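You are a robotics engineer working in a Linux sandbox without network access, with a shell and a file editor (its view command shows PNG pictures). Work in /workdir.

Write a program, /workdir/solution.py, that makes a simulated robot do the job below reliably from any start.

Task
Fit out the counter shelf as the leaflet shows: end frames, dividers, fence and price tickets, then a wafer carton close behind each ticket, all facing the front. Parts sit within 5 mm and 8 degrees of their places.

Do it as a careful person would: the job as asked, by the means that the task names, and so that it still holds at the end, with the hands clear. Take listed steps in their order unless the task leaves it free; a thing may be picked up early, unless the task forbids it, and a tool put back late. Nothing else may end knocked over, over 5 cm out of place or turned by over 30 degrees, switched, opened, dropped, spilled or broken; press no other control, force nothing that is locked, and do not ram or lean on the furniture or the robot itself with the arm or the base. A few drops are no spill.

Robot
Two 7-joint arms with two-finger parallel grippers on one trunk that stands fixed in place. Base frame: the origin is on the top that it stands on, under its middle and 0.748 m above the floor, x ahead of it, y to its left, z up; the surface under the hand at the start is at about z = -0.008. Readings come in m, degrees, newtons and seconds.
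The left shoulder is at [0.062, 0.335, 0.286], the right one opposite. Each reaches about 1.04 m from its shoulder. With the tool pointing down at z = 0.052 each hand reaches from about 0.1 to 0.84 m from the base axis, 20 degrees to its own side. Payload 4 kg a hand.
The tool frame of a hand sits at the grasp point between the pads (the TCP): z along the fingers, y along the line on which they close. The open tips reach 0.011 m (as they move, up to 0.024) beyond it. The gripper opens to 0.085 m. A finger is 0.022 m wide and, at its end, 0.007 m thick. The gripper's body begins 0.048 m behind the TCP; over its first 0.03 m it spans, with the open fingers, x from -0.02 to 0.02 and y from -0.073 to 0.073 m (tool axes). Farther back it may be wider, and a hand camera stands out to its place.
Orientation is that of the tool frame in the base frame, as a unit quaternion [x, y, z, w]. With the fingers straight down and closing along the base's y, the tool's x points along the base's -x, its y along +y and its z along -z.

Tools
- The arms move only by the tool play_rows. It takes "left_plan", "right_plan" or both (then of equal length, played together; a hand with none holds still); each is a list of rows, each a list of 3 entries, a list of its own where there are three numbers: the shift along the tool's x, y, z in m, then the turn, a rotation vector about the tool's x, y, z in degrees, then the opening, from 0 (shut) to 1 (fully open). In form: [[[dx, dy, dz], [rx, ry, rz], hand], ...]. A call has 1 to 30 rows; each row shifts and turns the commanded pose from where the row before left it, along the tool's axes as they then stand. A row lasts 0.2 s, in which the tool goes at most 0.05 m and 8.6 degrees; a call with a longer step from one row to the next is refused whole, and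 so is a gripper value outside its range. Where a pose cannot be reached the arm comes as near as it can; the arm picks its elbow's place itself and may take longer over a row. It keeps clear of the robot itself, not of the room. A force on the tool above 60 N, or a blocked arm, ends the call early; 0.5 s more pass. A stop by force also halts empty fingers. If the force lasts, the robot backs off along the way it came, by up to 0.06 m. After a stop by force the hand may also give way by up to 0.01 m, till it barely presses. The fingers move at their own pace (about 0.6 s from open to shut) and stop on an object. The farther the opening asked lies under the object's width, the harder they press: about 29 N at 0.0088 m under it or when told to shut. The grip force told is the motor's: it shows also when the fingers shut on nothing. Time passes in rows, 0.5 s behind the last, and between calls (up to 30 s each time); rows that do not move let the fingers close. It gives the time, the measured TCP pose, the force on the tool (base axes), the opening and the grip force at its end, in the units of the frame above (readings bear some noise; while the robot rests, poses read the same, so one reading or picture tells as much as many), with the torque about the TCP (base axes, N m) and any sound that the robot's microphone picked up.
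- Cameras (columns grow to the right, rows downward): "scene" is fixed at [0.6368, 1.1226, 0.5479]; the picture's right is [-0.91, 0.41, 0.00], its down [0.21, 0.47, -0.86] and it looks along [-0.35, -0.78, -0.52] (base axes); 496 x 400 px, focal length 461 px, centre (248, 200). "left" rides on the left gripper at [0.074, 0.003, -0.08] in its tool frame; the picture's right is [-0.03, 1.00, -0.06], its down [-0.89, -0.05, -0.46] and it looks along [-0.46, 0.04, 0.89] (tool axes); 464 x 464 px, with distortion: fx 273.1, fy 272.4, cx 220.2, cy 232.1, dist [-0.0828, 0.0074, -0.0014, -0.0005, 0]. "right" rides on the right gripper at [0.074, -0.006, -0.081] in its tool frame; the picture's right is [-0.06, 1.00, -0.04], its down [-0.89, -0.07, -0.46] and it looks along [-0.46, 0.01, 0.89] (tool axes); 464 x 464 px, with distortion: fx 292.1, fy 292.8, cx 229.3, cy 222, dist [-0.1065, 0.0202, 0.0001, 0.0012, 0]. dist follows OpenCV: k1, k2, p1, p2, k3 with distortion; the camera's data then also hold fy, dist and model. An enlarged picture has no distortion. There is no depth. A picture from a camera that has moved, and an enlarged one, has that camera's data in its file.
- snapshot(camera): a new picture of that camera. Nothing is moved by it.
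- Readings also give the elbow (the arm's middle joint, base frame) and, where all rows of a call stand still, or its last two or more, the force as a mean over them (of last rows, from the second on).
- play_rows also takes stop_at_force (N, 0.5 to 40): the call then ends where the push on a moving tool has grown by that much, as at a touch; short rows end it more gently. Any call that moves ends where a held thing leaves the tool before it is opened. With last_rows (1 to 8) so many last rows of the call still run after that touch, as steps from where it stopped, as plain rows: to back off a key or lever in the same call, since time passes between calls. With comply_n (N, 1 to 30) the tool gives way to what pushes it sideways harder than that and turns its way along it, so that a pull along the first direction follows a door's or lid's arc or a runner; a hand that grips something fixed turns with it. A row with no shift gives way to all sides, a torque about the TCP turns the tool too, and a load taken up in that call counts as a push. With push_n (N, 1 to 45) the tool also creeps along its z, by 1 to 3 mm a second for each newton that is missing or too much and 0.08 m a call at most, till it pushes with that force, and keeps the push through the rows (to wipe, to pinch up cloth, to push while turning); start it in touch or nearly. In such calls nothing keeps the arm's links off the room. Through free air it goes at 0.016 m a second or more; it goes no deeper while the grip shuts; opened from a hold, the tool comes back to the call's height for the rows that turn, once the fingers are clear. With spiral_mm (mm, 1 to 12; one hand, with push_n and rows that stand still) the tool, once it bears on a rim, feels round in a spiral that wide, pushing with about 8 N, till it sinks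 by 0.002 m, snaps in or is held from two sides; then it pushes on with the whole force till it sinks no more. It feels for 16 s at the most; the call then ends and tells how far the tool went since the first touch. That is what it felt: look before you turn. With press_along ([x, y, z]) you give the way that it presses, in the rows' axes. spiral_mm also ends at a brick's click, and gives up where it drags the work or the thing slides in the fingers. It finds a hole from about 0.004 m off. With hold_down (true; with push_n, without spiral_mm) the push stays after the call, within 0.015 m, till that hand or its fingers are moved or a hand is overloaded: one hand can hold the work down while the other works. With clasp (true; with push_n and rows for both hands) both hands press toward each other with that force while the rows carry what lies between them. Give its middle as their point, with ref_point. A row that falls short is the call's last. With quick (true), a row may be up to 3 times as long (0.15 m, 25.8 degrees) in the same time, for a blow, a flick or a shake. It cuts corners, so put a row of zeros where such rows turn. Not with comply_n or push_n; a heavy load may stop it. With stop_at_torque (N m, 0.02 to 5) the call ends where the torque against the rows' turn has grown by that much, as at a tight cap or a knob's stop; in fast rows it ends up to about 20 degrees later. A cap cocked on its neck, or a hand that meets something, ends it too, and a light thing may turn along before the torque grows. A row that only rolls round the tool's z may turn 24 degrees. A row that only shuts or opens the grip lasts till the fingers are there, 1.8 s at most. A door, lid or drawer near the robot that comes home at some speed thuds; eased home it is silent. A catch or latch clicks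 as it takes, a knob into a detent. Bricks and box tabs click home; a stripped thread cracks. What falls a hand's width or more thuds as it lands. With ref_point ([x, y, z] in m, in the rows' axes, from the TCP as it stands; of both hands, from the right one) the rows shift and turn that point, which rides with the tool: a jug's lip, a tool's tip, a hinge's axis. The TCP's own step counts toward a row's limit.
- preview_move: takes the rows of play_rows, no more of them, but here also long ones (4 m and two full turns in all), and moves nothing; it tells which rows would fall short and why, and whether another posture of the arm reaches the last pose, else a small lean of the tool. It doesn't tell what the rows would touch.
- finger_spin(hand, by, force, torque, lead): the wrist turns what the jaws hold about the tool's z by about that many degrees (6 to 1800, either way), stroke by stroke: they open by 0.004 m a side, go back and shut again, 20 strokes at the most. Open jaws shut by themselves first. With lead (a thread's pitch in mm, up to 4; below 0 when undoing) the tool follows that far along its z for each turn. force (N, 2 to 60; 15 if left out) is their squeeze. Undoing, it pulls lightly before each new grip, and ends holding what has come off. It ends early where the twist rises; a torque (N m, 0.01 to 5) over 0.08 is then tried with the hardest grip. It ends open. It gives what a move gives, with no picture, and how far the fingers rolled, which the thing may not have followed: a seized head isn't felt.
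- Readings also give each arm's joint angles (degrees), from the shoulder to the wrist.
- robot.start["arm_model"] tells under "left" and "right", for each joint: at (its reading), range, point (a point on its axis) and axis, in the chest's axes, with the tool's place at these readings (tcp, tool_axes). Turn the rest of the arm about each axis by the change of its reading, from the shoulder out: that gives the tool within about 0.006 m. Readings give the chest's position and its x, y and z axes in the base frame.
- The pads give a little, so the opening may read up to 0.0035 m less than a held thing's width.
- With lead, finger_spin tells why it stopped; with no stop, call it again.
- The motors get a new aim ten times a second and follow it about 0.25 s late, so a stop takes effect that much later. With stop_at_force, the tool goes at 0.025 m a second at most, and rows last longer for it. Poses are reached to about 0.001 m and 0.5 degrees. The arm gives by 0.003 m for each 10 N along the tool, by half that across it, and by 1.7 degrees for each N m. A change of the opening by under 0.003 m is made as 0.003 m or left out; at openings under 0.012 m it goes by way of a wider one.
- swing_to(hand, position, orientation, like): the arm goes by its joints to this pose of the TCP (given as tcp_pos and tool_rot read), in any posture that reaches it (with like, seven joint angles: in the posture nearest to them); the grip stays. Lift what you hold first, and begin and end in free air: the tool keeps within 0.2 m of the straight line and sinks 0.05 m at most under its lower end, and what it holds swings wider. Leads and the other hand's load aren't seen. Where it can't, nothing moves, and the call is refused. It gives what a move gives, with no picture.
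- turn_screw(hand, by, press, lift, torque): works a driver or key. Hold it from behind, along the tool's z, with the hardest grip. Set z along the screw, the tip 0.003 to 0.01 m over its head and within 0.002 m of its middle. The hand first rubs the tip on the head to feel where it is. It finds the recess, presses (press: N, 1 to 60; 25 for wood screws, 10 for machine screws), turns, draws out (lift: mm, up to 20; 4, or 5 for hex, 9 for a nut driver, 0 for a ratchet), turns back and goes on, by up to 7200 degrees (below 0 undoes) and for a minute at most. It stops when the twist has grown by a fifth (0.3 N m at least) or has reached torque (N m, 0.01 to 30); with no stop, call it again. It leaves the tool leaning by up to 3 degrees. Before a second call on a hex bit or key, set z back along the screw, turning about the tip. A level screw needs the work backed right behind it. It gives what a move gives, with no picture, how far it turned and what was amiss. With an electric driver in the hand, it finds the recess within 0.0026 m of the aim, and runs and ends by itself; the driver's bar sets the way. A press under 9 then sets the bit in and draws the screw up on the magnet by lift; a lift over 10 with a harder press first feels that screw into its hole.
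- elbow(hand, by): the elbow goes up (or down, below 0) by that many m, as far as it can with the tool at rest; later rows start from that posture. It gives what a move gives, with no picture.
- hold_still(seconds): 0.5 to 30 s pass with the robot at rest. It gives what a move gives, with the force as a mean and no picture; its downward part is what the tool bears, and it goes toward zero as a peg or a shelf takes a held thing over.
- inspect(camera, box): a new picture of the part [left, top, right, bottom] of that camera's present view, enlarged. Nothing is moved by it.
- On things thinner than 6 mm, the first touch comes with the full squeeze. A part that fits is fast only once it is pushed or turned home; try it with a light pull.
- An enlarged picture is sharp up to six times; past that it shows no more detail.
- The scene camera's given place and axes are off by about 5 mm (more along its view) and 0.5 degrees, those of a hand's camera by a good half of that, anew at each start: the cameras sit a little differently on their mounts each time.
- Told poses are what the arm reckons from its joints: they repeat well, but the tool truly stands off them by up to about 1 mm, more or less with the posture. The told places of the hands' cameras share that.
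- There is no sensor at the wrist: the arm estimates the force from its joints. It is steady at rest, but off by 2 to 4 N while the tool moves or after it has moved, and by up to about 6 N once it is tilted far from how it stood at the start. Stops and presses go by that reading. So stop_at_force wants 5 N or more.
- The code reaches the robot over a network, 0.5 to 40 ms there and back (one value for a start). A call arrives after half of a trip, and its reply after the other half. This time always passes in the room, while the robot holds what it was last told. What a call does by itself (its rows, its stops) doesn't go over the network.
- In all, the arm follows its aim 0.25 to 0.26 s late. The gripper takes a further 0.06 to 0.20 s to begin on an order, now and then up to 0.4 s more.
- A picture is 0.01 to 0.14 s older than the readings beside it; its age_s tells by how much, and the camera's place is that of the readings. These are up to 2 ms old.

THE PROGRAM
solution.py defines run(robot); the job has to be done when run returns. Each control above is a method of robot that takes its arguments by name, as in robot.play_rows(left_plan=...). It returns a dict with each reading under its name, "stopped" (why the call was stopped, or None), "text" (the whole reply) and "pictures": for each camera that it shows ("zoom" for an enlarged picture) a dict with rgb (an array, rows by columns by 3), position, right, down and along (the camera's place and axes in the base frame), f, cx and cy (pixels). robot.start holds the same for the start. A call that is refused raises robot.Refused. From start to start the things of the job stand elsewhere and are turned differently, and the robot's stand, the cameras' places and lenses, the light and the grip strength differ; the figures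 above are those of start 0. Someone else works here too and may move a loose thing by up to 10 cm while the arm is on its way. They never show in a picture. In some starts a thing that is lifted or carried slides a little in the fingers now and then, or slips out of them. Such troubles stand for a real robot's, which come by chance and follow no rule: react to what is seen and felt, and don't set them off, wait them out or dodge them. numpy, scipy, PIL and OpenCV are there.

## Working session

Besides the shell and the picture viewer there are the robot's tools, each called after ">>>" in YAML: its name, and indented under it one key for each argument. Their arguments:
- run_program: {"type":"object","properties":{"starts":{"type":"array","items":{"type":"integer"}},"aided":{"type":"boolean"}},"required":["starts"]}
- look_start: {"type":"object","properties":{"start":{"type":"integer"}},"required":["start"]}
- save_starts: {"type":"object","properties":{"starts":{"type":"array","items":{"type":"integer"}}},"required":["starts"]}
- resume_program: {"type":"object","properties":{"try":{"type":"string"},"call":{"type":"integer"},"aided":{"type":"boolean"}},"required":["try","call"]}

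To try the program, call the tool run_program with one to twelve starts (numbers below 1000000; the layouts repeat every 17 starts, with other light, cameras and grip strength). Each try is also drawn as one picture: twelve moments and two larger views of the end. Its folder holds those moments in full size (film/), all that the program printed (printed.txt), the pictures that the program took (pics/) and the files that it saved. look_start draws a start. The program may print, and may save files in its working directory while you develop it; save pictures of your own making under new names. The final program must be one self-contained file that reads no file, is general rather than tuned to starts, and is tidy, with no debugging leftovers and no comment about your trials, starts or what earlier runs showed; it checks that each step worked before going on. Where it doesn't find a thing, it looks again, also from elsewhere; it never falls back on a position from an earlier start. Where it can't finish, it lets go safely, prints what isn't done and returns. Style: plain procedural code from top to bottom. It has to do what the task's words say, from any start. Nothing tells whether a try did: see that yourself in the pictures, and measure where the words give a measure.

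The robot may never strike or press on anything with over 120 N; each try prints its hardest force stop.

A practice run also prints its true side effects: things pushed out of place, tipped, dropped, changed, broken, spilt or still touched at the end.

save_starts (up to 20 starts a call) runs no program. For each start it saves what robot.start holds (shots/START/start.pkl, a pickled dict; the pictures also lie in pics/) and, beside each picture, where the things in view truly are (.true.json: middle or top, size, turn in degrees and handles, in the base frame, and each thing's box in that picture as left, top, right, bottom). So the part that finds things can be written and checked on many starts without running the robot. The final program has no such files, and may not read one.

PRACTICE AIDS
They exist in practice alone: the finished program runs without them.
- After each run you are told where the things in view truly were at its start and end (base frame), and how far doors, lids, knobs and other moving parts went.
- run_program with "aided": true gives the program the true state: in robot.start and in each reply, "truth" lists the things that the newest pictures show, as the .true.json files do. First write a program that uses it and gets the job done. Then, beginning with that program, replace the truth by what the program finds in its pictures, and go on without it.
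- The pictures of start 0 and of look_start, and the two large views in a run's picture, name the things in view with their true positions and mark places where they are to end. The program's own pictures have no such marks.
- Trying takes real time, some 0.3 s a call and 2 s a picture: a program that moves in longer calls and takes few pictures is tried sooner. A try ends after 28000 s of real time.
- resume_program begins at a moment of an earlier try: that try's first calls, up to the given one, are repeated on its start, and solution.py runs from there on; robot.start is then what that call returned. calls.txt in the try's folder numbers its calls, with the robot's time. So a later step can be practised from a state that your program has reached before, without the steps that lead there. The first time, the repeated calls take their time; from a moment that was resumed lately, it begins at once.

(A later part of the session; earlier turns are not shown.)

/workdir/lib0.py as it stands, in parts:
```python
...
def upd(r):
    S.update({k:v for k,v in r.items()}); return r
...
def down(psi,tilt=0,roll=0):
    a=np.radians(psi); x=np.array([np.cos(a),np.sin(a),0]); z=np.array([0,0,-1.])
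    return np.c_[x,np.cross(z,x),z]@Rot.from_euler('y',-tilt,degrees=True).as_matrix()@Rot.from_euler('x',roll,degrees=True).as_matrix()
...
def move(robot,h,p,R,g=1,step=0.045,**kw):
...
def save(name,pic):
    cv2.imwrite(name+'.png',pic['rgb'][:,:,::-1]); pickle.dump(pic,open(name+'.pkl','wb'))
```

>>> run_program:
  starts: [0]
  aided: true

```text
start 0: the program ran to its end; ended at 11 s after 19 calls; force stops 0; side effects: none; picture: runs/003_start0/film.png
truly, at the start (base frame, m): counter shelf middle [0.319, 0.304, 0.066], turned -134.0 degrees; wire fence middle [0.542, 0.602, 0.024], turned -40.0 degrees; tall end frame middle [0.57, 0.453, 0.045], turned -130.0 degrees; tall end frame middle [0.526, 0.49, 0.045], turned -130.0 degrees; low wire divider middle [0.48, 0.53, 0.026], turned -130.0 degrees; low wire divider middle [0.435, 0.568, 0.026], turned -130.0 degrees; low wire divider middle [0.391, 0.605, 0.026], turned -130.0 degrees; raspberry wafer carton middle [0.073, 0.087, 0.056], turned 48.0 degrees; yellow price ticket middle [0.085, 0.194, 0.02], turned 48.0 degrees; honey wafer carton middle [0.119, 0.045, 0.056], turned 48.0 degrees; green price ticket middle [0.027, 0.129, 0.02], turned 48.0 degrees; pandan wafer carton middle [0.178, 0.109, 0.056], turned -132.0 degrees; purple price ticket middle [0.053, 0.223, 0.02], turned 48.0 degrees; taro wafer carton middle [0.131, 0.151, 0.056], turned -133.0 degrees; counter shelf leaflet middle [0.561, 0.068, 0.125], turned -147.0 degrees; drilled block middle [0.496, 0.548, 0.001], turned -130.0 degrees
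truly, at the end (base frame, m): counter shelf middle [0.319, 0.304, 0.066], turned -134.0 degrees; wire fence middle [0.542, 0.602, 0.024], turned -40.0 degrees; tall end frame middle [0.57, 0.453, 0.045], turned -130.0 degrees; tall end frame middle [0.526, 0.49, 0.045], turned -130.0 degrees; low wire divider middle [0.48, 0.53, 0.026], turned -130.0 degrees; low wire divider middle [0.435, 0.568, 0.026], turned -130.0 degrees; low wire divider middle [0.391, 0.605, 0.026], turned -130.0 degrees; red price ticket middle [-0.005, 0.159, 0.02], turned 48.0 degrees; raspberry wafer carton middle [0.073, 0.087, 0.056], turned 48.0 degrees; yellow price ticket middle [0.085, 0.194, 0.02], turned 48.0 degrees; honey wafer carton middle [0.119, 0.045, 0.056], turned 48.0 degrees; green price ticket middle [0.027, 0.129, 0.02], turned 48.0 degrees; pandan wafer carton middle [0.178, 0.109, 0.056], turned -132.0 degrees; purple price ticket middle [0.053, 0.223, 0.02], turned 48.0 degrees; taro wafer carton middle [0.131, 0.151, 0.056], turned -133.0 degrees; delivery insert middle [0.091, 0.129, 0.002], turned -132.0 degrees
err [-0.1 -0.1 -0.5] [ 0.22  0.35 -0.01] None [56.6, -11.0, 5.7, 133.7, 1.7, 57.5, -99.8] [1.5, -1.0, 0.7] []
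[{'name': 'counter shelf', 'centre': [0.319, 0.304, 0.066], 'size': [0.324, 0.177, 0.149], 'yaw': -134.0, 'tilt': 0, 'foot_top_z': [-0.008, 0.141]}, {'name': 'wire fence', 'centre': [0.542, 0.602, 0.024], 'size': [0.289, 0.004, 0.057], 'yaw': -40.0, 'tilt': 2, 'foot_top_z': [-0.004, 0.053]}, {'name': 'tall end frame', 'centre': [0.57, 0.453, 0.045], 'size': [0.1, 0.004, 0.098], 'yaw': -130.0, 'tilt': 3, 'foot_top_z': [-0.004, 0.094]}, {'name': 'tall end frame', 'centre': [0.526, 0.49, 0.045], 'size': [0.1, 0.004, 0.098], 'yaw': -130.0, 'tilt': 3, 'foot_top_z': [-0.004, 0.094]}, {'name': 'low wire divider', 'centre': [0.48, 0.53, 0.026], 'size': [0.1, 0.004, 0.06], 'yaw': -130.0, 'tilt': 2, 'foot_top_z': [-0.004, 0.056]}, {'name': 'low wire divider', 'centre': [0.435, 0.568, 0.026], 'size': [0.1, 0.004, 0.06], 'yaw': -130.0, 'tilt': 2, 'foot_top_z': [-0.004, 0.056]}, {'name': 'low wire divider', 'centre': [0.391, 0.605, 0.026], 'size': [0.1, 0.004, 0.06], 'yaw': -130.0, 'tilt': 2, 'foot_top_z': [-0.004, 0.056]}, {'name': 'red price ticket', 'centre': [-0.005, 0.159, 0.02], 'size': [0.058, 0.003, 0.048], 'yaw': 48.0, 'tilt': 0, 'foot_top_z': [-0.004, 0.044]}, {'name': 'raspberry wafer carton', 'centre': [0.073, 0.087, 0.056], 'size': [0.058, 0.029, 0.121], 'yaw': 48.0, 'tilt': 0, 'foot_top_z': [-0.004, 0.117]}, {'name': 'yellow price ticket', 'centre': [0.085, 0.194, 0.02], 'size': [0.058, 0.003, 0.048], 'yaw': 48.0, 'tilt': 0, 'foot_top_z': [-0.004, 0.044]}, {'name': 'honey wafer carton', 'centre': [0.119, 0.045, 0.056], 'size': [0.058, 0.029, 0.121], 'yaw': 48.0, 'tilt': 0, 'foot_top_z': [-0.004, 0.117]}, {'name': 'green price ticket', 'centre': [0.027, 0.129, 0.02], 'size': [0.058, 0.003, 0.048], 'yaw': 48.0, 'tilt': 0, 'foot_top_z': [-0.004, 0.044]}, {'name': 'pandan wafer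 carton', 'centre': [0.178, 0.109, 0.056], 'size': [0.058, 0.029, 0.121], 'yaw': -132.0, 'tilt': 0, 'foot_top_z': [-0.004, 0.117]}, {'name': 'purple price ticket', 'centre': [0.053, 0.223, 0.02], 'size': [0.058, 0.003, 0.048], 'yaw': 48.0, 'tilt': 0, 'foot_top_z': [-0.004, 0.044]}, {'name': 'taro wafer carton', 'centre': [0.131, 0.151, 0.056], 'size': [0.058, 0.029, 0.121], 'yaw': -133.0, 'tilt': 0, 'foot_top_z': [-0.004, 0.117]}, {'name': 'delivery insert', 'centre': [0.091, 0.129, 0.002], 'size': [0.174, 0.212, 0.019], 'yaw': -132.0, 'tilt': 0, 'foot_top_z': [-0.008, 0.011]}]
```

```bash
cd /workdir/runs/003_start0; ls -R . | head -70; cut -c1-400 printed.txt | grep -v "^left_\|^right_\|^chest\|^time" | head -60; cat calls.txt | cut -c1-200
```

```text
.:
calls.txt
film
film.png
leaf.pkl
leaf.png
leafz0.pkl
leafz0.png
leafz1.pkl
leafz1.png
leafz2.pkl
leafz2.png
leafz3.pkl
leafz3.png
leafz4.pkl
leafz4.png
pics
printed.txt
scz0.pkl
scz0.png
scz1.pkl
scz1.png
shelf.pkl
shelf.png
shelfz0.pkl
shelfz0.png
shelfz1.pkl
shelfz1.png
shelfz2.pkl
shelfz2.png
solution.py
tray.pkl
tray.png
trayz0.pkl
trayz0.png

./film:
00_0s.png
01_0s.png
02_0s.png
03_6s.png
04_6s.png
05_6s.png
06_6s.png
07_6s.png
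08_6s.png
09_11s.png
10_11s.png
11_11s.png

./pics:
000_left.json
000_left.png
000_right.json
000_right.png
000_scene.json
000_scene.png
003_left.json
003_left.png
004_zoom.json
004_zoom.png
005_zoom.json
005_zoom.png
006_zoom.json
006_zoom.png
007_zoom.json
007_zoom.png
008_zoom.json
008_zoom.png
011_left.json
['Refused', 'start']
[{'name': 'counter shelf', 'centre': [0.319, 0.304, 0.066], 'size': [0.324, 0.177, 0.149], 'yaw': -134.0, 'tilt': 0, 'foot_top_z': [-0.008, 0.141]}, {'name': 'wire fence', 'centre': [0.542, 0.602, 0.024], 'size': [0.289, 0.004, 0.057], 'yaw': -40.0, 'tilt': 2, 'foot_top_z': [-0.004, 0.053]}, {'name': 'tall end frame', 'centre': [0.57, 0.453, 0.045], 'size': [0.1, 0.004, 0.098], 'yaw': -130.0, 'til
right [ 0.3  -0.3   0.35] err [-0.5 -0.6 -0.5] [-0.23 -0.11 -0.  ] None [27.8, -10.7, 16.9, 107.7, 3.0, 82.4, 168.4] [-0.6, 1.1, 0.6] []
right joints allow a turn about the tool's z of: [360.0, -10.0]
left [0.39 0.3  0.35] err [-0.5 -0.6 -0.2] [-0.1   0.24  0.3 ] None [33.8, -8.8, 44.1, 109.7, -18.1, 67.6, -106.6] [0.5, 0.8, 0.0] []
taken
1.45 times; it has an f, cx and cy of its own {'position': array([0.3375, 0.3859, 0.3916]), 'right': array([0.8384, 0.541 , 0.0674]), 'down': array([ 0.2852, -0.5406,  0.7915]), 'along': array([ 0.4646, -0.6443, -0.6075]), 'f': 396.3, 'cx': 231.9, 'cy': 201.9, 'age_s': 0.041, 'rgb': (464, 464, 3)}
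2.77 times; it has an f, cx and cy of its own {'position': array([0.3374, 0.3859, 0.3917]), 'right': array([0.8382, 0.5412, 0.0672]), 'down': array([ 0.2854, -0.5402,  0.7917]), 'along': array([ 0.4648, -0.6445, -0.6073]), 'f': 756.8, 'cx': 464.5, 'cy': 354.7, 'age_s': 0.024, 'rgb': (464, 464, 3)}
2.76 times; it has an f, cx and cy of its own {'position': array([0.3374, 0.386 , 0.3917]), 'right': array([0.8381, 0.5415, 0.067 ]), 'down': array([ 0.2856, -0.54  ,  0.7918]), 'along': array([ 0.4649, -0.6444, -0.6072]), 'f': 755.0, 'cx': 0.5, 'cy': 354.5, 'age_s': 0.031, 'rgb': (464, 464, 3)}
2.71 times; it has an f, cx and cy of its own {'position': array([0.3374, 0.3861, 0.3917]), 'right': array([0.8379, 0.5417, 0.0669]), 'down': array([ 0.2858, -0.5397,  0.7919]), 'along': array([ 0.4651, -0.6444, -0.6071]), 'f': 741.4, 'cx': 463.5, 'cy': 5.5, 'age_s': 0.047, 'rgb': (464, 464, 3)}
2.71 times; it has an f, cx and cy of its own {'position': array([0.3374, 0.3861, 0.3917]), 'right': array([0.8378, 0.542 , 0.0668]), 'down': array([ 0.286 , -0.5396,  0.7919]), 'along': array([ 0.4652, -0.6443, -0.607 ]), 'f': 740.1, 'cx': 1.1, 'cy': 5.5, 'age_s': 0.03, 'rgb': (464, 464, 3)}
left [0.25 0.37 0.16] err [-1.4  0.4  0.3] [0.29 0.19 0.08] None [23.5, -6.0, 40.3, 143.5, -0.8, 39.0, -118.6] [1.4, 0.7, -1.6] []
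[{'name': 'counter shelf', 'centre': [0.319, 0.304, 0.066], 'size': [0.324, 0.177, 0.149], 'yaw': -134.0, 'tilt': 0, 'foot_top_z': [-0.008, 0.141]}, {'name': 'wire fence', 'centre': [0.542, 0.602, 0.024], 'size': [0.289, 0.004, 0.057], 'yaw': -40.0, 'tilt': 2, 'foot_top_z': [-0.004, 0.053]}, {'name': 'tall end frame', 'centre': [0.57, 0.453, 0.045], 'size': [0.1, 0.004, 0.098], 'yaw': -130.0, 'til
left [0.25 0.3  0.26] err [-0.4 -0.1 -0.1] [ 0.    0.   -0.01] None [50.9, -17.1, 30.8, 127.6, 9.4, 67.5, -72.8] [0.0, -0.9, -0.4] []
left [0.18 0.19 0.22] err [-0.1 -0.1 -0.5] [ 0.22  0.35 -0.01] None [56.6, -11.0, 5.7, 133.7, 1.7, 57.5, -99.8] [1.5, -1.0, 0.7] []
[{'name': 'counter shelf', 'centre': [0.319, 0.304, 0.066], 'size': [0.324, 0.177, 0.149], 'yaw': -134.0, 'tilt': 0, 'foot_top_z': [-0.008, 0.141]}, {'name': 'wire fence', 'centre': [0.542, 0.602, 0.024], 'size': [0.289, 0.004, 0.057], 'yaw': -40.0, 'tilt': 2, 'foot_top_z': [-0.004, 0.053]}, {'name': 'tall end frame', 'centre': [0.57, 0.453, 0.045], 'size': [0.1, 0.004, 0.098], 'yaw': -130.0, 'til
1 2.3 s play_rows
2 4.4 s play_rows
3 4.5 s snapshot
4 4.5 s inspect
5 4.5 s inspect
6 4.6 s inspect
7 4.6 s inspect
8 4.7 s inspect
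9 6.4 s play_rows
10 6.5 s snapshot
11 6.5 s inspect
12 6.6 s inspect
13 6.6 s inspect
14 9.6 s play_rows
15 10.9 s play_rows
16 10.9 s snapshot
17 11.0 s inspect
18 11.0 s inspect
19 11.1 s inspect
```

View /workdir/runs/003_start0/film.png

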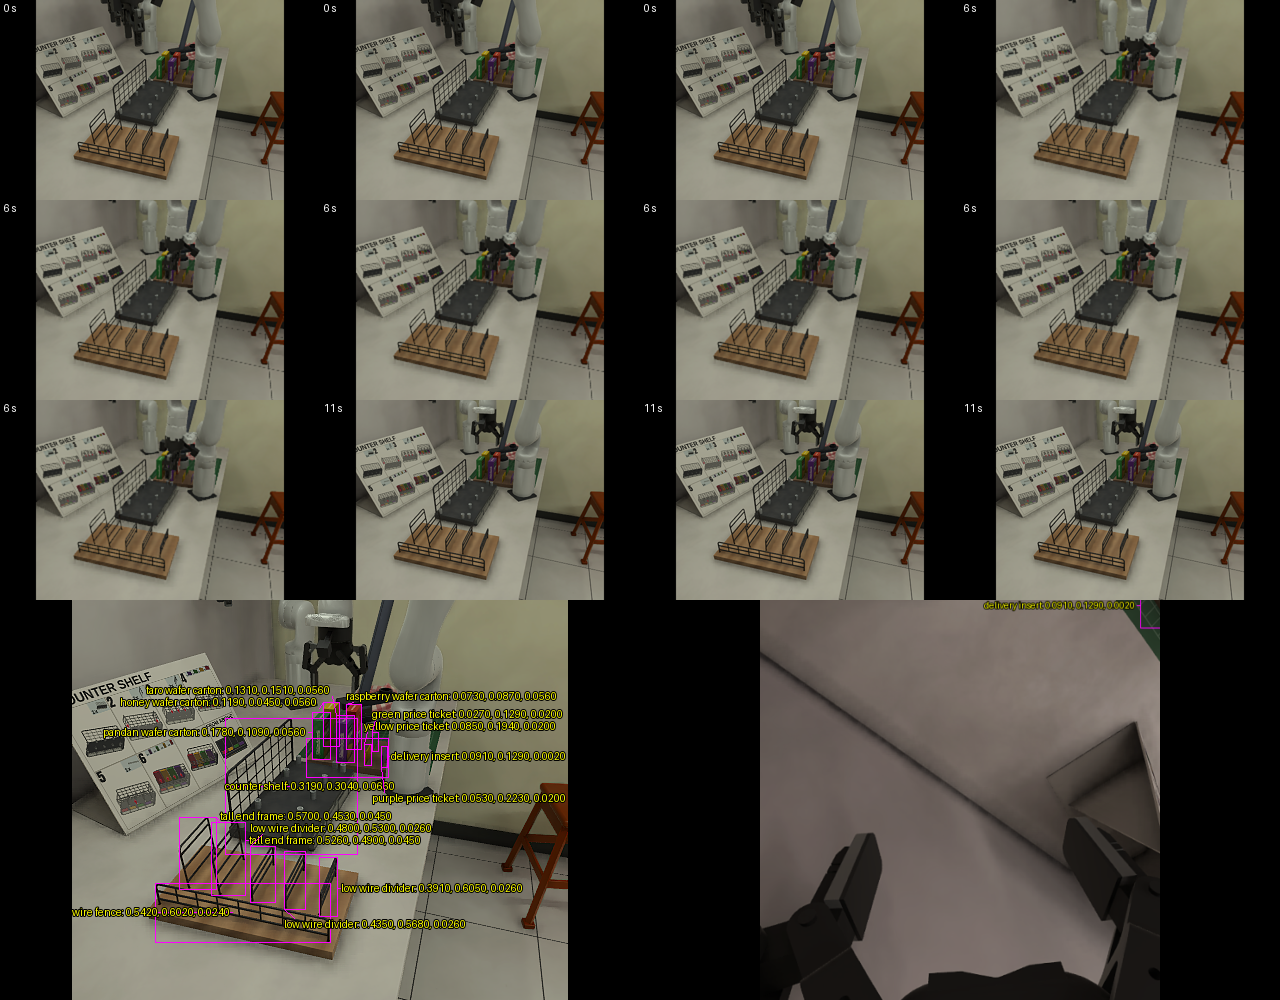

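```bash
cd /workdir; cat > mont.py <<'E'
import sys
from PIL import Image
out,cols,*fs=sys.argv[1:]
sc=1
if ':' in cols: cols,sc=cols.split(':'); sc=float(sc)
cols=int(cols); ims=[Image.open(f).convert('RGB') for f in fs]
ims=[i.resize((int(i.width*sc),int(i.height*sc)),Image.LANCZOS) for i in ims]
w=max(i.width for i in ims);h=max(i.height for i in ims)
W=Image.new('RGB',(w*cols,h*((len(ims)+cols-1)//cols)))
for k,i in enumerate(ims): W.paste(i,(w*(k%cols),h*(k//cols)))
W.save(out)
E
cd runs/003_start0; python3 ../../mont.py ../../tmp/a.png 3 leaf.png leafz?.png;  python3 ../../mont.py ../../tmp/b.png 3 shelf.png shelfz?.png tray.png trayz0.png
```

```text
(no output)
```

View /workdir/tmp/a.png

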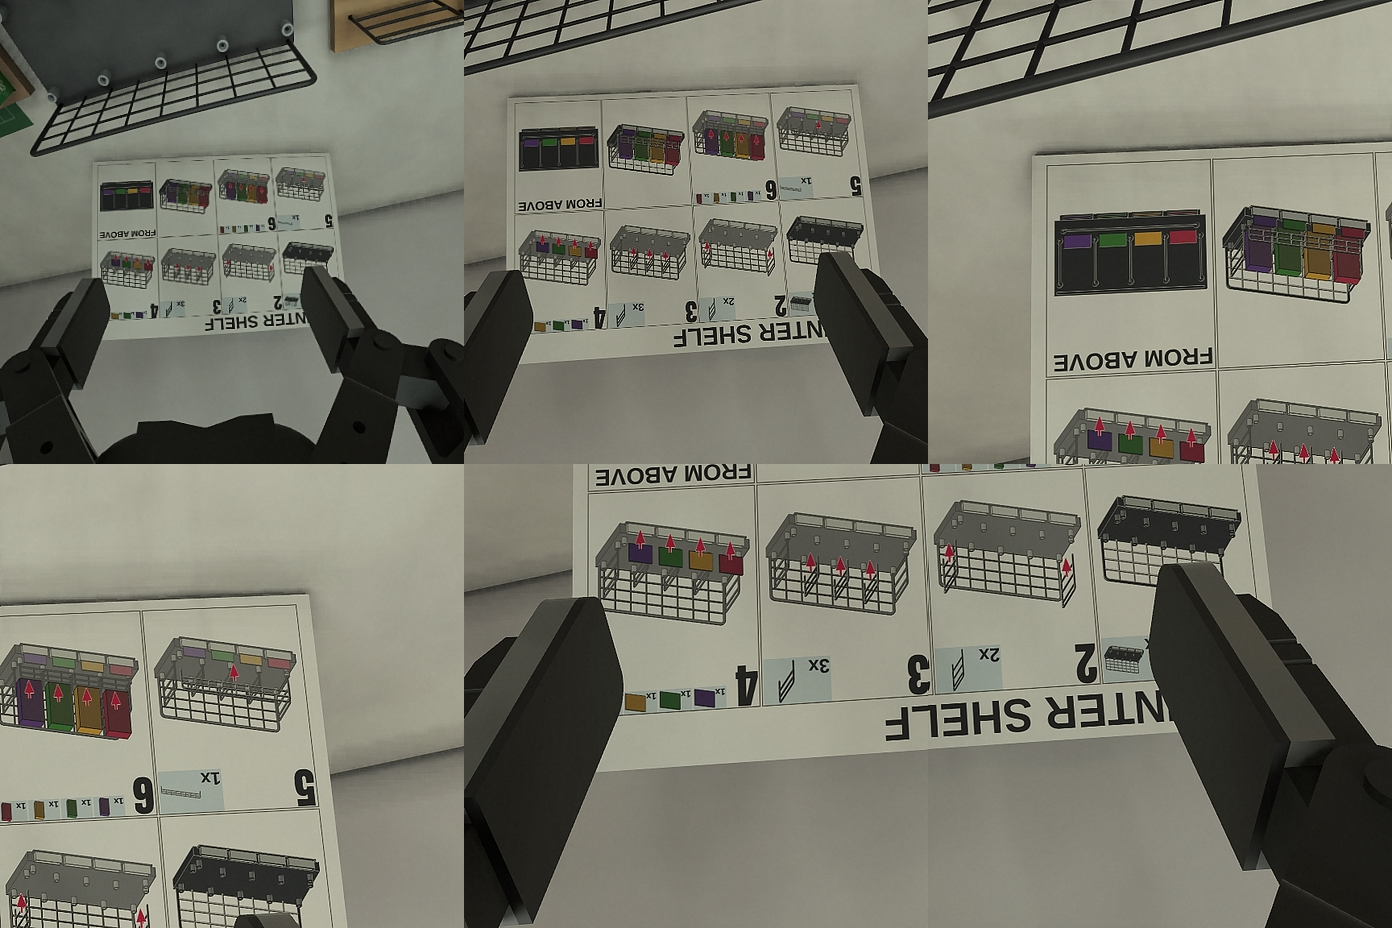

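View /workdir/tmp/b.png

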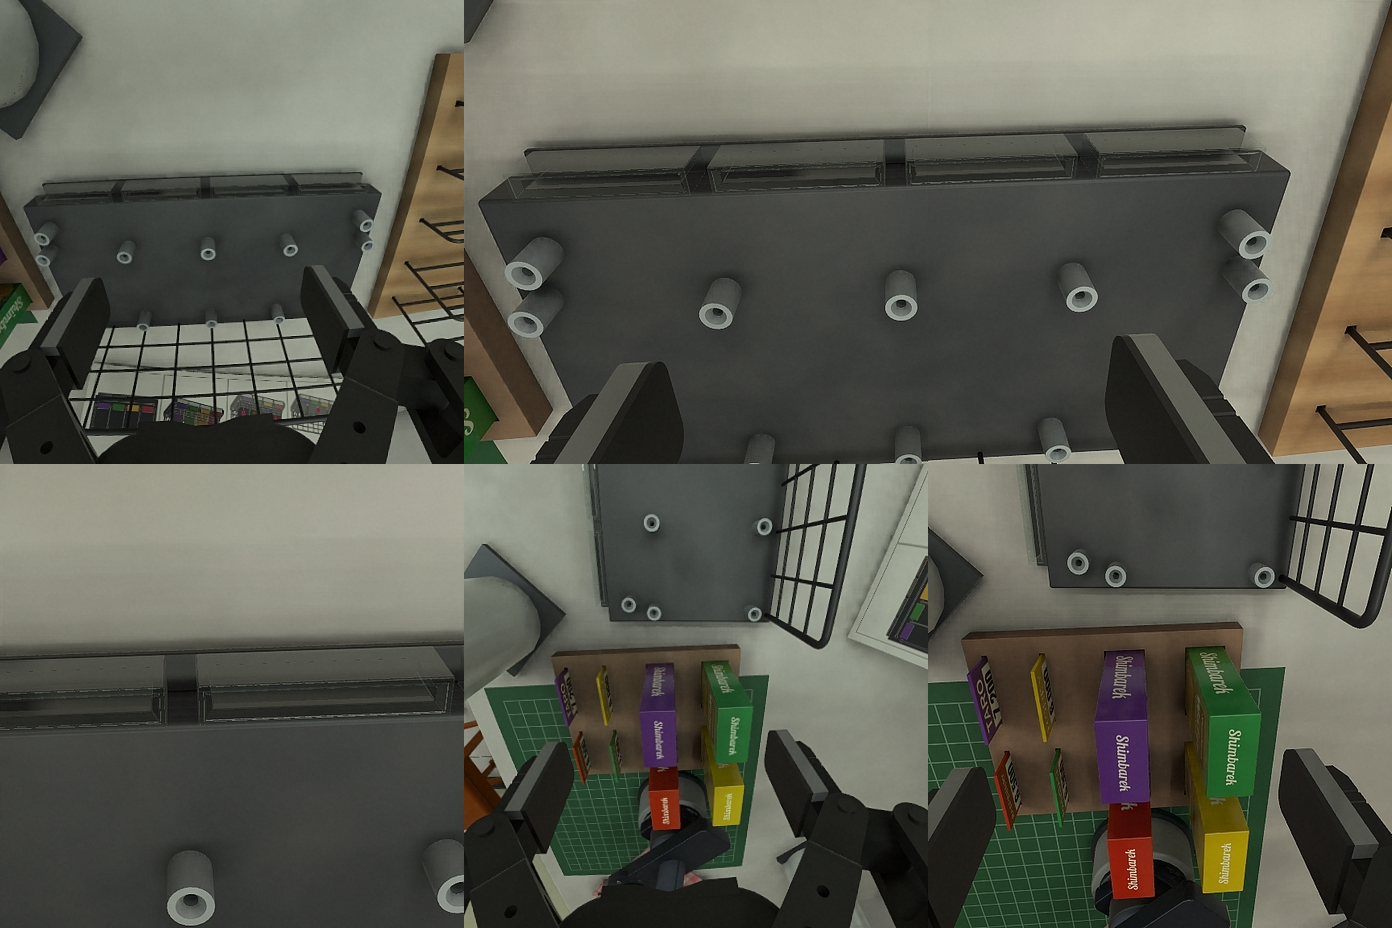

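```bash
cd /workdir; cat >> lib0.py <<'E'
def project(pic,P):
    P=np.atleast_2d(P)-pic['position']
    x=P@pic['right']/(P@pic['along']); y=P@pic['down']/(P@pic['along'])
    if 'dist' in pic:
        k1,k2,p1,p2,k3=pic['dist']; r2=x*x+y*y; k=1+k1*r2+k2*r2**2+k3*r2**3
        x,y=x*k+2*p1*x*y+p2*(r2+2*x*x),y*k+p1*(r2+2*y*y)+2*p2*x*y
    return np.c_[pic['f']*x+pic['cx'],pic.get('fy',pic['f'])*y+pic['cy']]
LAST={}
def keep(r,k,name,cam):
    p=dict(r['pictures'][k]); p['cam']=cam; p['read']={a:b for a,b in r.items() if a not in('pictures','text')}; save(name,p); upd(r); return p
def snap(robot,cam,name):
    LAST[cam]=keep(robot.snapshot(camera=cam),cam,name,cam)
def zoom(robot,cam,name,P,half):
    c=project(LAST[cam],P)[0]; H,W=LAST[cam]['rgb'].shape[:2]
    c=np.clip(c,half,[W-half,H-half])
    keep(robot.inspect(camera=cam,box=[int(c[0]-half),int(c[1]-half),int(c[0]+half),int(c[1]+half)]),'zoom',name,cam)
def camat(target,dist,psi,elev,off=0):
    R=down(psi,90-elev-27.4+off)
    d=-np.array([np.cos(np.radians(psi))*np.cos(np.radians(elev)),np.sin(np.radians(psi))*np.cos(np.radians(elev)),np.sin(np.radians(elev))])
    return np.array(target)-d*dist-R@np.array([0.074,0,-0.08]),R
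E
cat lib0.py > solution.py; cat >> solution.py <<'E'
def run(robot):
    upd(robot.start)
    # gripper silhouettes
    L=np.array([0.36,0.36,0.30])
    move(robot,'left',L,down(90))
    move(robot,'right',[0.3,-0.1,0.42],down(90))
    move(robot,'right',[0.3,-0.1,0.42],down(90,-60))
    p,R=camat(L+[0,0,0.07],0.5,90,180,8)
    move(robot,'right',p,R)
    robot.hold_still(seconds=1)
    snap(robot,'right','g_all')
    for g in [1,0.5,0.15,0]:
        move(robot,'left',L,down(90),g); robot.hold_still(seconds=1)
        zoom(robot,'right',f'g_x{int(g*100):03d}',L+[0,0,0.08],68)
    move(robot,'left',L,down(0),0.15); robot.hold_still(seconds=1)
    zoom(robot,'right','g_y0',L+[0,0,0.1],80)
    move(robot,'left',L,down(-90),0.15); robot.hold_still(seconds=1)
    zoom(robot,'right','g_y1',L+[0,0,0.1],80)
    move(robot,'left',L,down(45),0.15)
    move(robot,'left',L,down(170),0.15); robot.hold_still(seconds=1)
    zoom(robot,'right','g_y2',L+[0,0,0.1],80)
    snap(robot,'right','g_zall')
    move(robot,'right',[0.3,-0.1,0.42],down(90,-60))
    move(robot,'right',[0.35,-0.3,0.42],down(90))
    # trunk
    move(robot,'left',L,down(90))
    p,R=camat([0,0,0.2],0.65,35,20,10); move(robot,'left',p,R); robot.hold_still(seconds=1); snap(robot,'left','t0')
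    move(robot,'left',[0.35,0.45,0.35],down(90))
    move(robot,'right',[0.35,-0.2,0.42],down(-20))
    p,R=camat([0,0,0.2],0.6,-20,25,10); move(robot,'right',p,R); robot.hold_still(seconds=1); snap(robot,'right','t1')
    zoom(robot,'right','t2',[0.05,0.08,0.05],80)
    move(robot,'right',[0.25,0.0,0.3],down(-42))
    p,R=camat([0.09,0.13,0.04],0.36,-42,60,10); move(robot,'right',p,R); robot.hold_still(seconds=1); snap(robot,'right','t3')
    zoom(robot,'right','t4',[0.09,0.13,0.05],110)
    move(robot,'right',[0.15,0.12,0.3],down(48))
    p,R=camat([0.07,0.15,0.04],0.36,138,80,10); move(robot,'right',p,R); robot.hold_still(seconds=1); snap(robot,'right','t5')
    zoom(robot,'right','t6',[0.07,0.15,0.05],110)
E
```

```text
(no output)
```

>>> run_program:
  starts: [0]

```text
start 0: the program ran to its end; ended at 71 s after 51 calls; force stops 0; side effects: pressed on wallx+ with the arm or base; picture: runs/004_start0/film.png
truly, at the start (base frame, m): counter shelf middle [0.319, 0.304, 0.066], turned -134.0 degrees; wire fence middle [0.542, 0.602, 0.024], turned -40.0 degrees; tall end frame middle [0.57, 0.453, 0.045], turned -130.0 degrees; tall end frame middle [0.526, 0.49, 0.045], turned -130.0 degrees; low wire divider middle [0.48, 0.53, 0.026], turned -130.0 degrees; low wire divider middle [0.435, 0.568, 0.026], turned -130.0 degrees; low wire divider middle [0.391, 0.605, 0.026], turned -130.0 degrees; raspberry wafer carton middle [0.073, 0.087, 0.056], turned 48.0 degrees; yellow price ticket middle [0.085, 0.194, 0.02], turned 48.0 degrees; honey wafer carton middle [0.119, 0.045, 0.056], turned 48.0 degrees; green price ticket middle [0.027, 0.129, 0.02], turned 48.0 degrees; pandan wafer carton middle [0.178, 0.109, 0.056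], turned -132.0 degrees; purple price ticket middle [0.053, 0.223, 0.02], turned 48.0 degrees; taro wafer carton middle [0.131, 0.151, 0.056], turned -133.0 degrees; counter shelf leaflet middle [0.561, 0.068, 0.125], turned -147.0 degrees; drilled block middle [0.496, 0.548, 0.001], turned -130.0 degrees
truly, at the end (base frame, m): counter shelf middle [0.319, 0.304, 0.066], turned -134.0 degrees; wire fence middle [0.542, 0.602, 0.024], turned -40.0 degrees; tall end frame middle [0.57, 0.453, 0.045], turned -130.0 degrees; tall end frame middle [0.526, 0.49, 0.045], turned -130.0 degrees; low wire divider middle [0.48, 0.53, 0.026], turned -130.0 degrees; low wire divider middle [0.435, 0.568, 0.026], turned -130.0 degrees; low wire divider middle [0.391, 0.605, 0.026], turned -130.0 degrees; red price ticket middle [-0.005, 0.159, 0.02], turned 48.0 degrees; raspberry wafer carton middle [0.073, 0.087, 0.056], turned 48.0 degrees; yellow price ticket middle [0.085, 0.194, 0.02], turned 48.0 degrees; honey wafer carton middle [0.119, 0.045, 0.056], turned 48.0 degrees; green price ticket middle [0.027, 0.129, 0.02], turned 48.0 degrees; pandan wafer carton middle [0.178, 0.109, 0.056], turned -132.0 degrees; purple price ticket middle [0.053, 0.223, 0.02], turned 48.0 degrees; taro wafer carton middle [0.131, 0.151, 0.056], turned -133.0 degrees; delivery insert middle [0.091, 0.129, 0.002], turned -132.0 degrees
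0.08 -0.08 -0.08] None [30.6, -0.6, 36.7, 108.6, 0.3, 72.1, -84.1] [-1.4, -0.6, 1.5] []
left [0.36 0.36 0.3 ] err [-0.2  0.  -0.8] [ 0.23 -0.34 -0.11] None [29.0, -0.5, 34.9, 108.5, 0.5, 72.1, 5.6] [0.2, 0.4, 0.3] []
left [0.36 0.36 0.3 ] err [-0.6  0.  -1.1] [ 0.   -0.16 -0.16] None [27.4, -0.7, 33.2, 108.8, 0.5, 71.8, 95.5] [-0.6, -1.0, 0.2] []
left [0.36 0.36 0.3 ] err [ 0.  -0.1 -0.6] [ 0.    0.   -0.03] None [23.6, -0.5, 29.5, 108.6, 0.3, 71.9, -39.1] [0.7, -0.1, 0.0] []
left [0.36 0.36 0.3 ] err [ 0.   0.4 -1.1] [ 0.    0.   -0.13] None [20.4, -0.3, 26.4, 108.5, 0.2, 71.9, -164.1] [0.4, -1.3, 0.9] []
right [ 0.3  -0.1   0.42] err [-33.2  26.9  74.2] [ -3.44 -41.91   1.65] None [68.9, -8.4, 23.2, 81.9, -7.4, 91.1, 40.2] [0.6, -1.5, -0.1] []
right [ 0.35 -0.3   0.42] err [-83.2 223.6  75. ] [-1.79 16.92  3.09] stopped in row 2 (right hand): the arm was blocked (hand on something outside); the commanded pose is now the measured one [68.9, -7.9, 23.3, 81.0, -7.0, 92.5, 40.3] [1.9, 0.3, -0.6] []
left [0.36 0.36 0.3 ] err [ 0.1  0.4 -1.2] [0.08 0.24 0.32] None [19.2, -0.2, 25.2, 108.4, 0.3, 71.9, -83.8] [0.7, 0.5, 1.4] []
left [0.4115 0.2881 0.4325] err [ -8.9  14.1 -25.3] [-4.83  8.73 -9.19] None [-40.4, 40.1, -60.9, 64.0, -3.6, 117.3, -68.1] [0.2, 0.9, 0.9] []
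left [0.35 0.45 0.35] err [-29.4  13.4  -6. ] [-4.63  8.85 -9.26] None [-79.7, -11.1, -47.9, 106.3, -2.6, 72.9, -66.9] [-1.0, -1.7, 0.4] []
right [ 0.35 -0.2   0.42] err [-83.3 126.   74.8] [  14.97   12.19 -100.89] stopped in row 2 (right hand): the arm was blocked; the commanded pose is now the measured one [68.2, -7.6, 22.4, 80.8, -7.0, 92.5, 34.9] [0.7, -0.9, -0.5] []
right [ 0.4086 -0.1487  0.4543] err [-142.6   73.1   40.4] [ -28.35   45.67 -101.91] stopped in row 2 (right hand): the arm was blocked; the commanded pose is now the measured one [68.2, -7.5, 22.3, 80.7, -6.7, 92.8, 34.8] [1.2, -0.7, 0.6] []
right [0.25 0.   0.3 ] err [-42.3 -27.6   7.2] [ 57.7   18.28 -99.01] None [74.4, -20.9, 33.9, 144.7, -62.9, 26.5, 78.9] [3.6, -1.0, 0.9] []
right [0.1571 0.0696 0.2898] err [  40.4 -116.2  -13.4] [  42.74   23.82 -106.57] None [-66.5, -34.0, -48.4, 145.3, -67.1, 92.9, 112.6] [2.8, -0.5, 0.1] []
right [0.15 0.12 0.3 ] err [  47.6 -166.5  -22.4] [ 21.49  43.1  -20.56] None [-65.8, -34.8, -47.7, 144.7, -66.8, 93.3, 115.5] [2.9, -0.1, -0.3] []
right [0.0704 0.1496 0.3057] err [ 123.7 -195.7  -27. ] [-21.09  41.11  58.44] None [-65.8, -34.8, -47.2, 145.1, -66.5, 94.0, 119.8] [3.6, -1.8, -0.1] []
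```

```bash
cd /workdir/runs/004_start0; head -8 printed.txt; python3 ../../mont.py ../../tmp/a.png 3 g_*.png;  python3 ../../mont.py ../../tmp/b.png 3 t0.png t1.png t3.png film/03*.png ../../shots/3/pics/000_scene.png  ../../shots/11/pics/000_right.png
```

```text
left [0.36 0.36 0.3 ] err [ 0.  -0.4 -0.3] [ 0.16 -0.    0.16] None [30.7, -0.7, 36.6, 108.6, 0.4, 72.0, -84.1] [1.4, 0.4, 0.1] []
right [ 0.3  -0.1   0.42] err [-0.7 -0.5 -0.1] [-0.24  0.24  0.32] None [53.4, 1.9, 10.2, 83.8, -0.3, 93.9, 46.6] [0.6, -0.7, -1.6] []
right [ 0.3  -0.1   0.42] err [ 0.1 -0.5  0.5] [ 0.11  0.2  -0.03] None [48.6, -11.6, 49.2, 121.5, -53.9, 75.5, 109.2] [3.6, -1.4, -2.1] []
right [ 0.36   -0.04    0.3268] err [-31.4 -54.1  59. ] [ -3.48 -41.87  -1.19] stopped in row 3 (right hand): the arm was blocked (upper arm on something outside); the commanded pose is now the measured one [97.5, -40.1, 74.3, 129.8, -38.4, 38.0, 97.0] [5.3, -1.7, -1.3] []
left [0.36 0.36 0.3 ] err [ 0.   0.1 -0.5] [ 0.24 -0.08 -0.08] None [30.6, -0.6, 36.7, 108.6, 0.3, 72.1, -84.1] [-1.4, -0.4, 1.4] []
left [0.36 0.36 0.3 ] err [ 0.   0.1 -0.5] [ 0.08 -0.08 -0.08] None [30.6, -0.6, 36.7, 108.6, 0.3, 72.1, -84.1] [-1.4, -0.6, 1.3] []
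left [0.36 0.36 0.3 ] err [ 0.   0.1 -0.5] [ 0.08 -0.08 -0.08] None [30.6, -0.6, 36.7, 108.6, 0.3, 72.1, -84.1] [-1.4, -0.6, 1.4] []
left [0.36 0.36 0.3 ] err [ 0.   0.1 -0.5] [ 0.08 -0.08 -0.08] None [30.6, -0.6, 36.7, 108.6, 0.3, 72.1, -84.1] [-1.4, -0.6, 1.5] []
```

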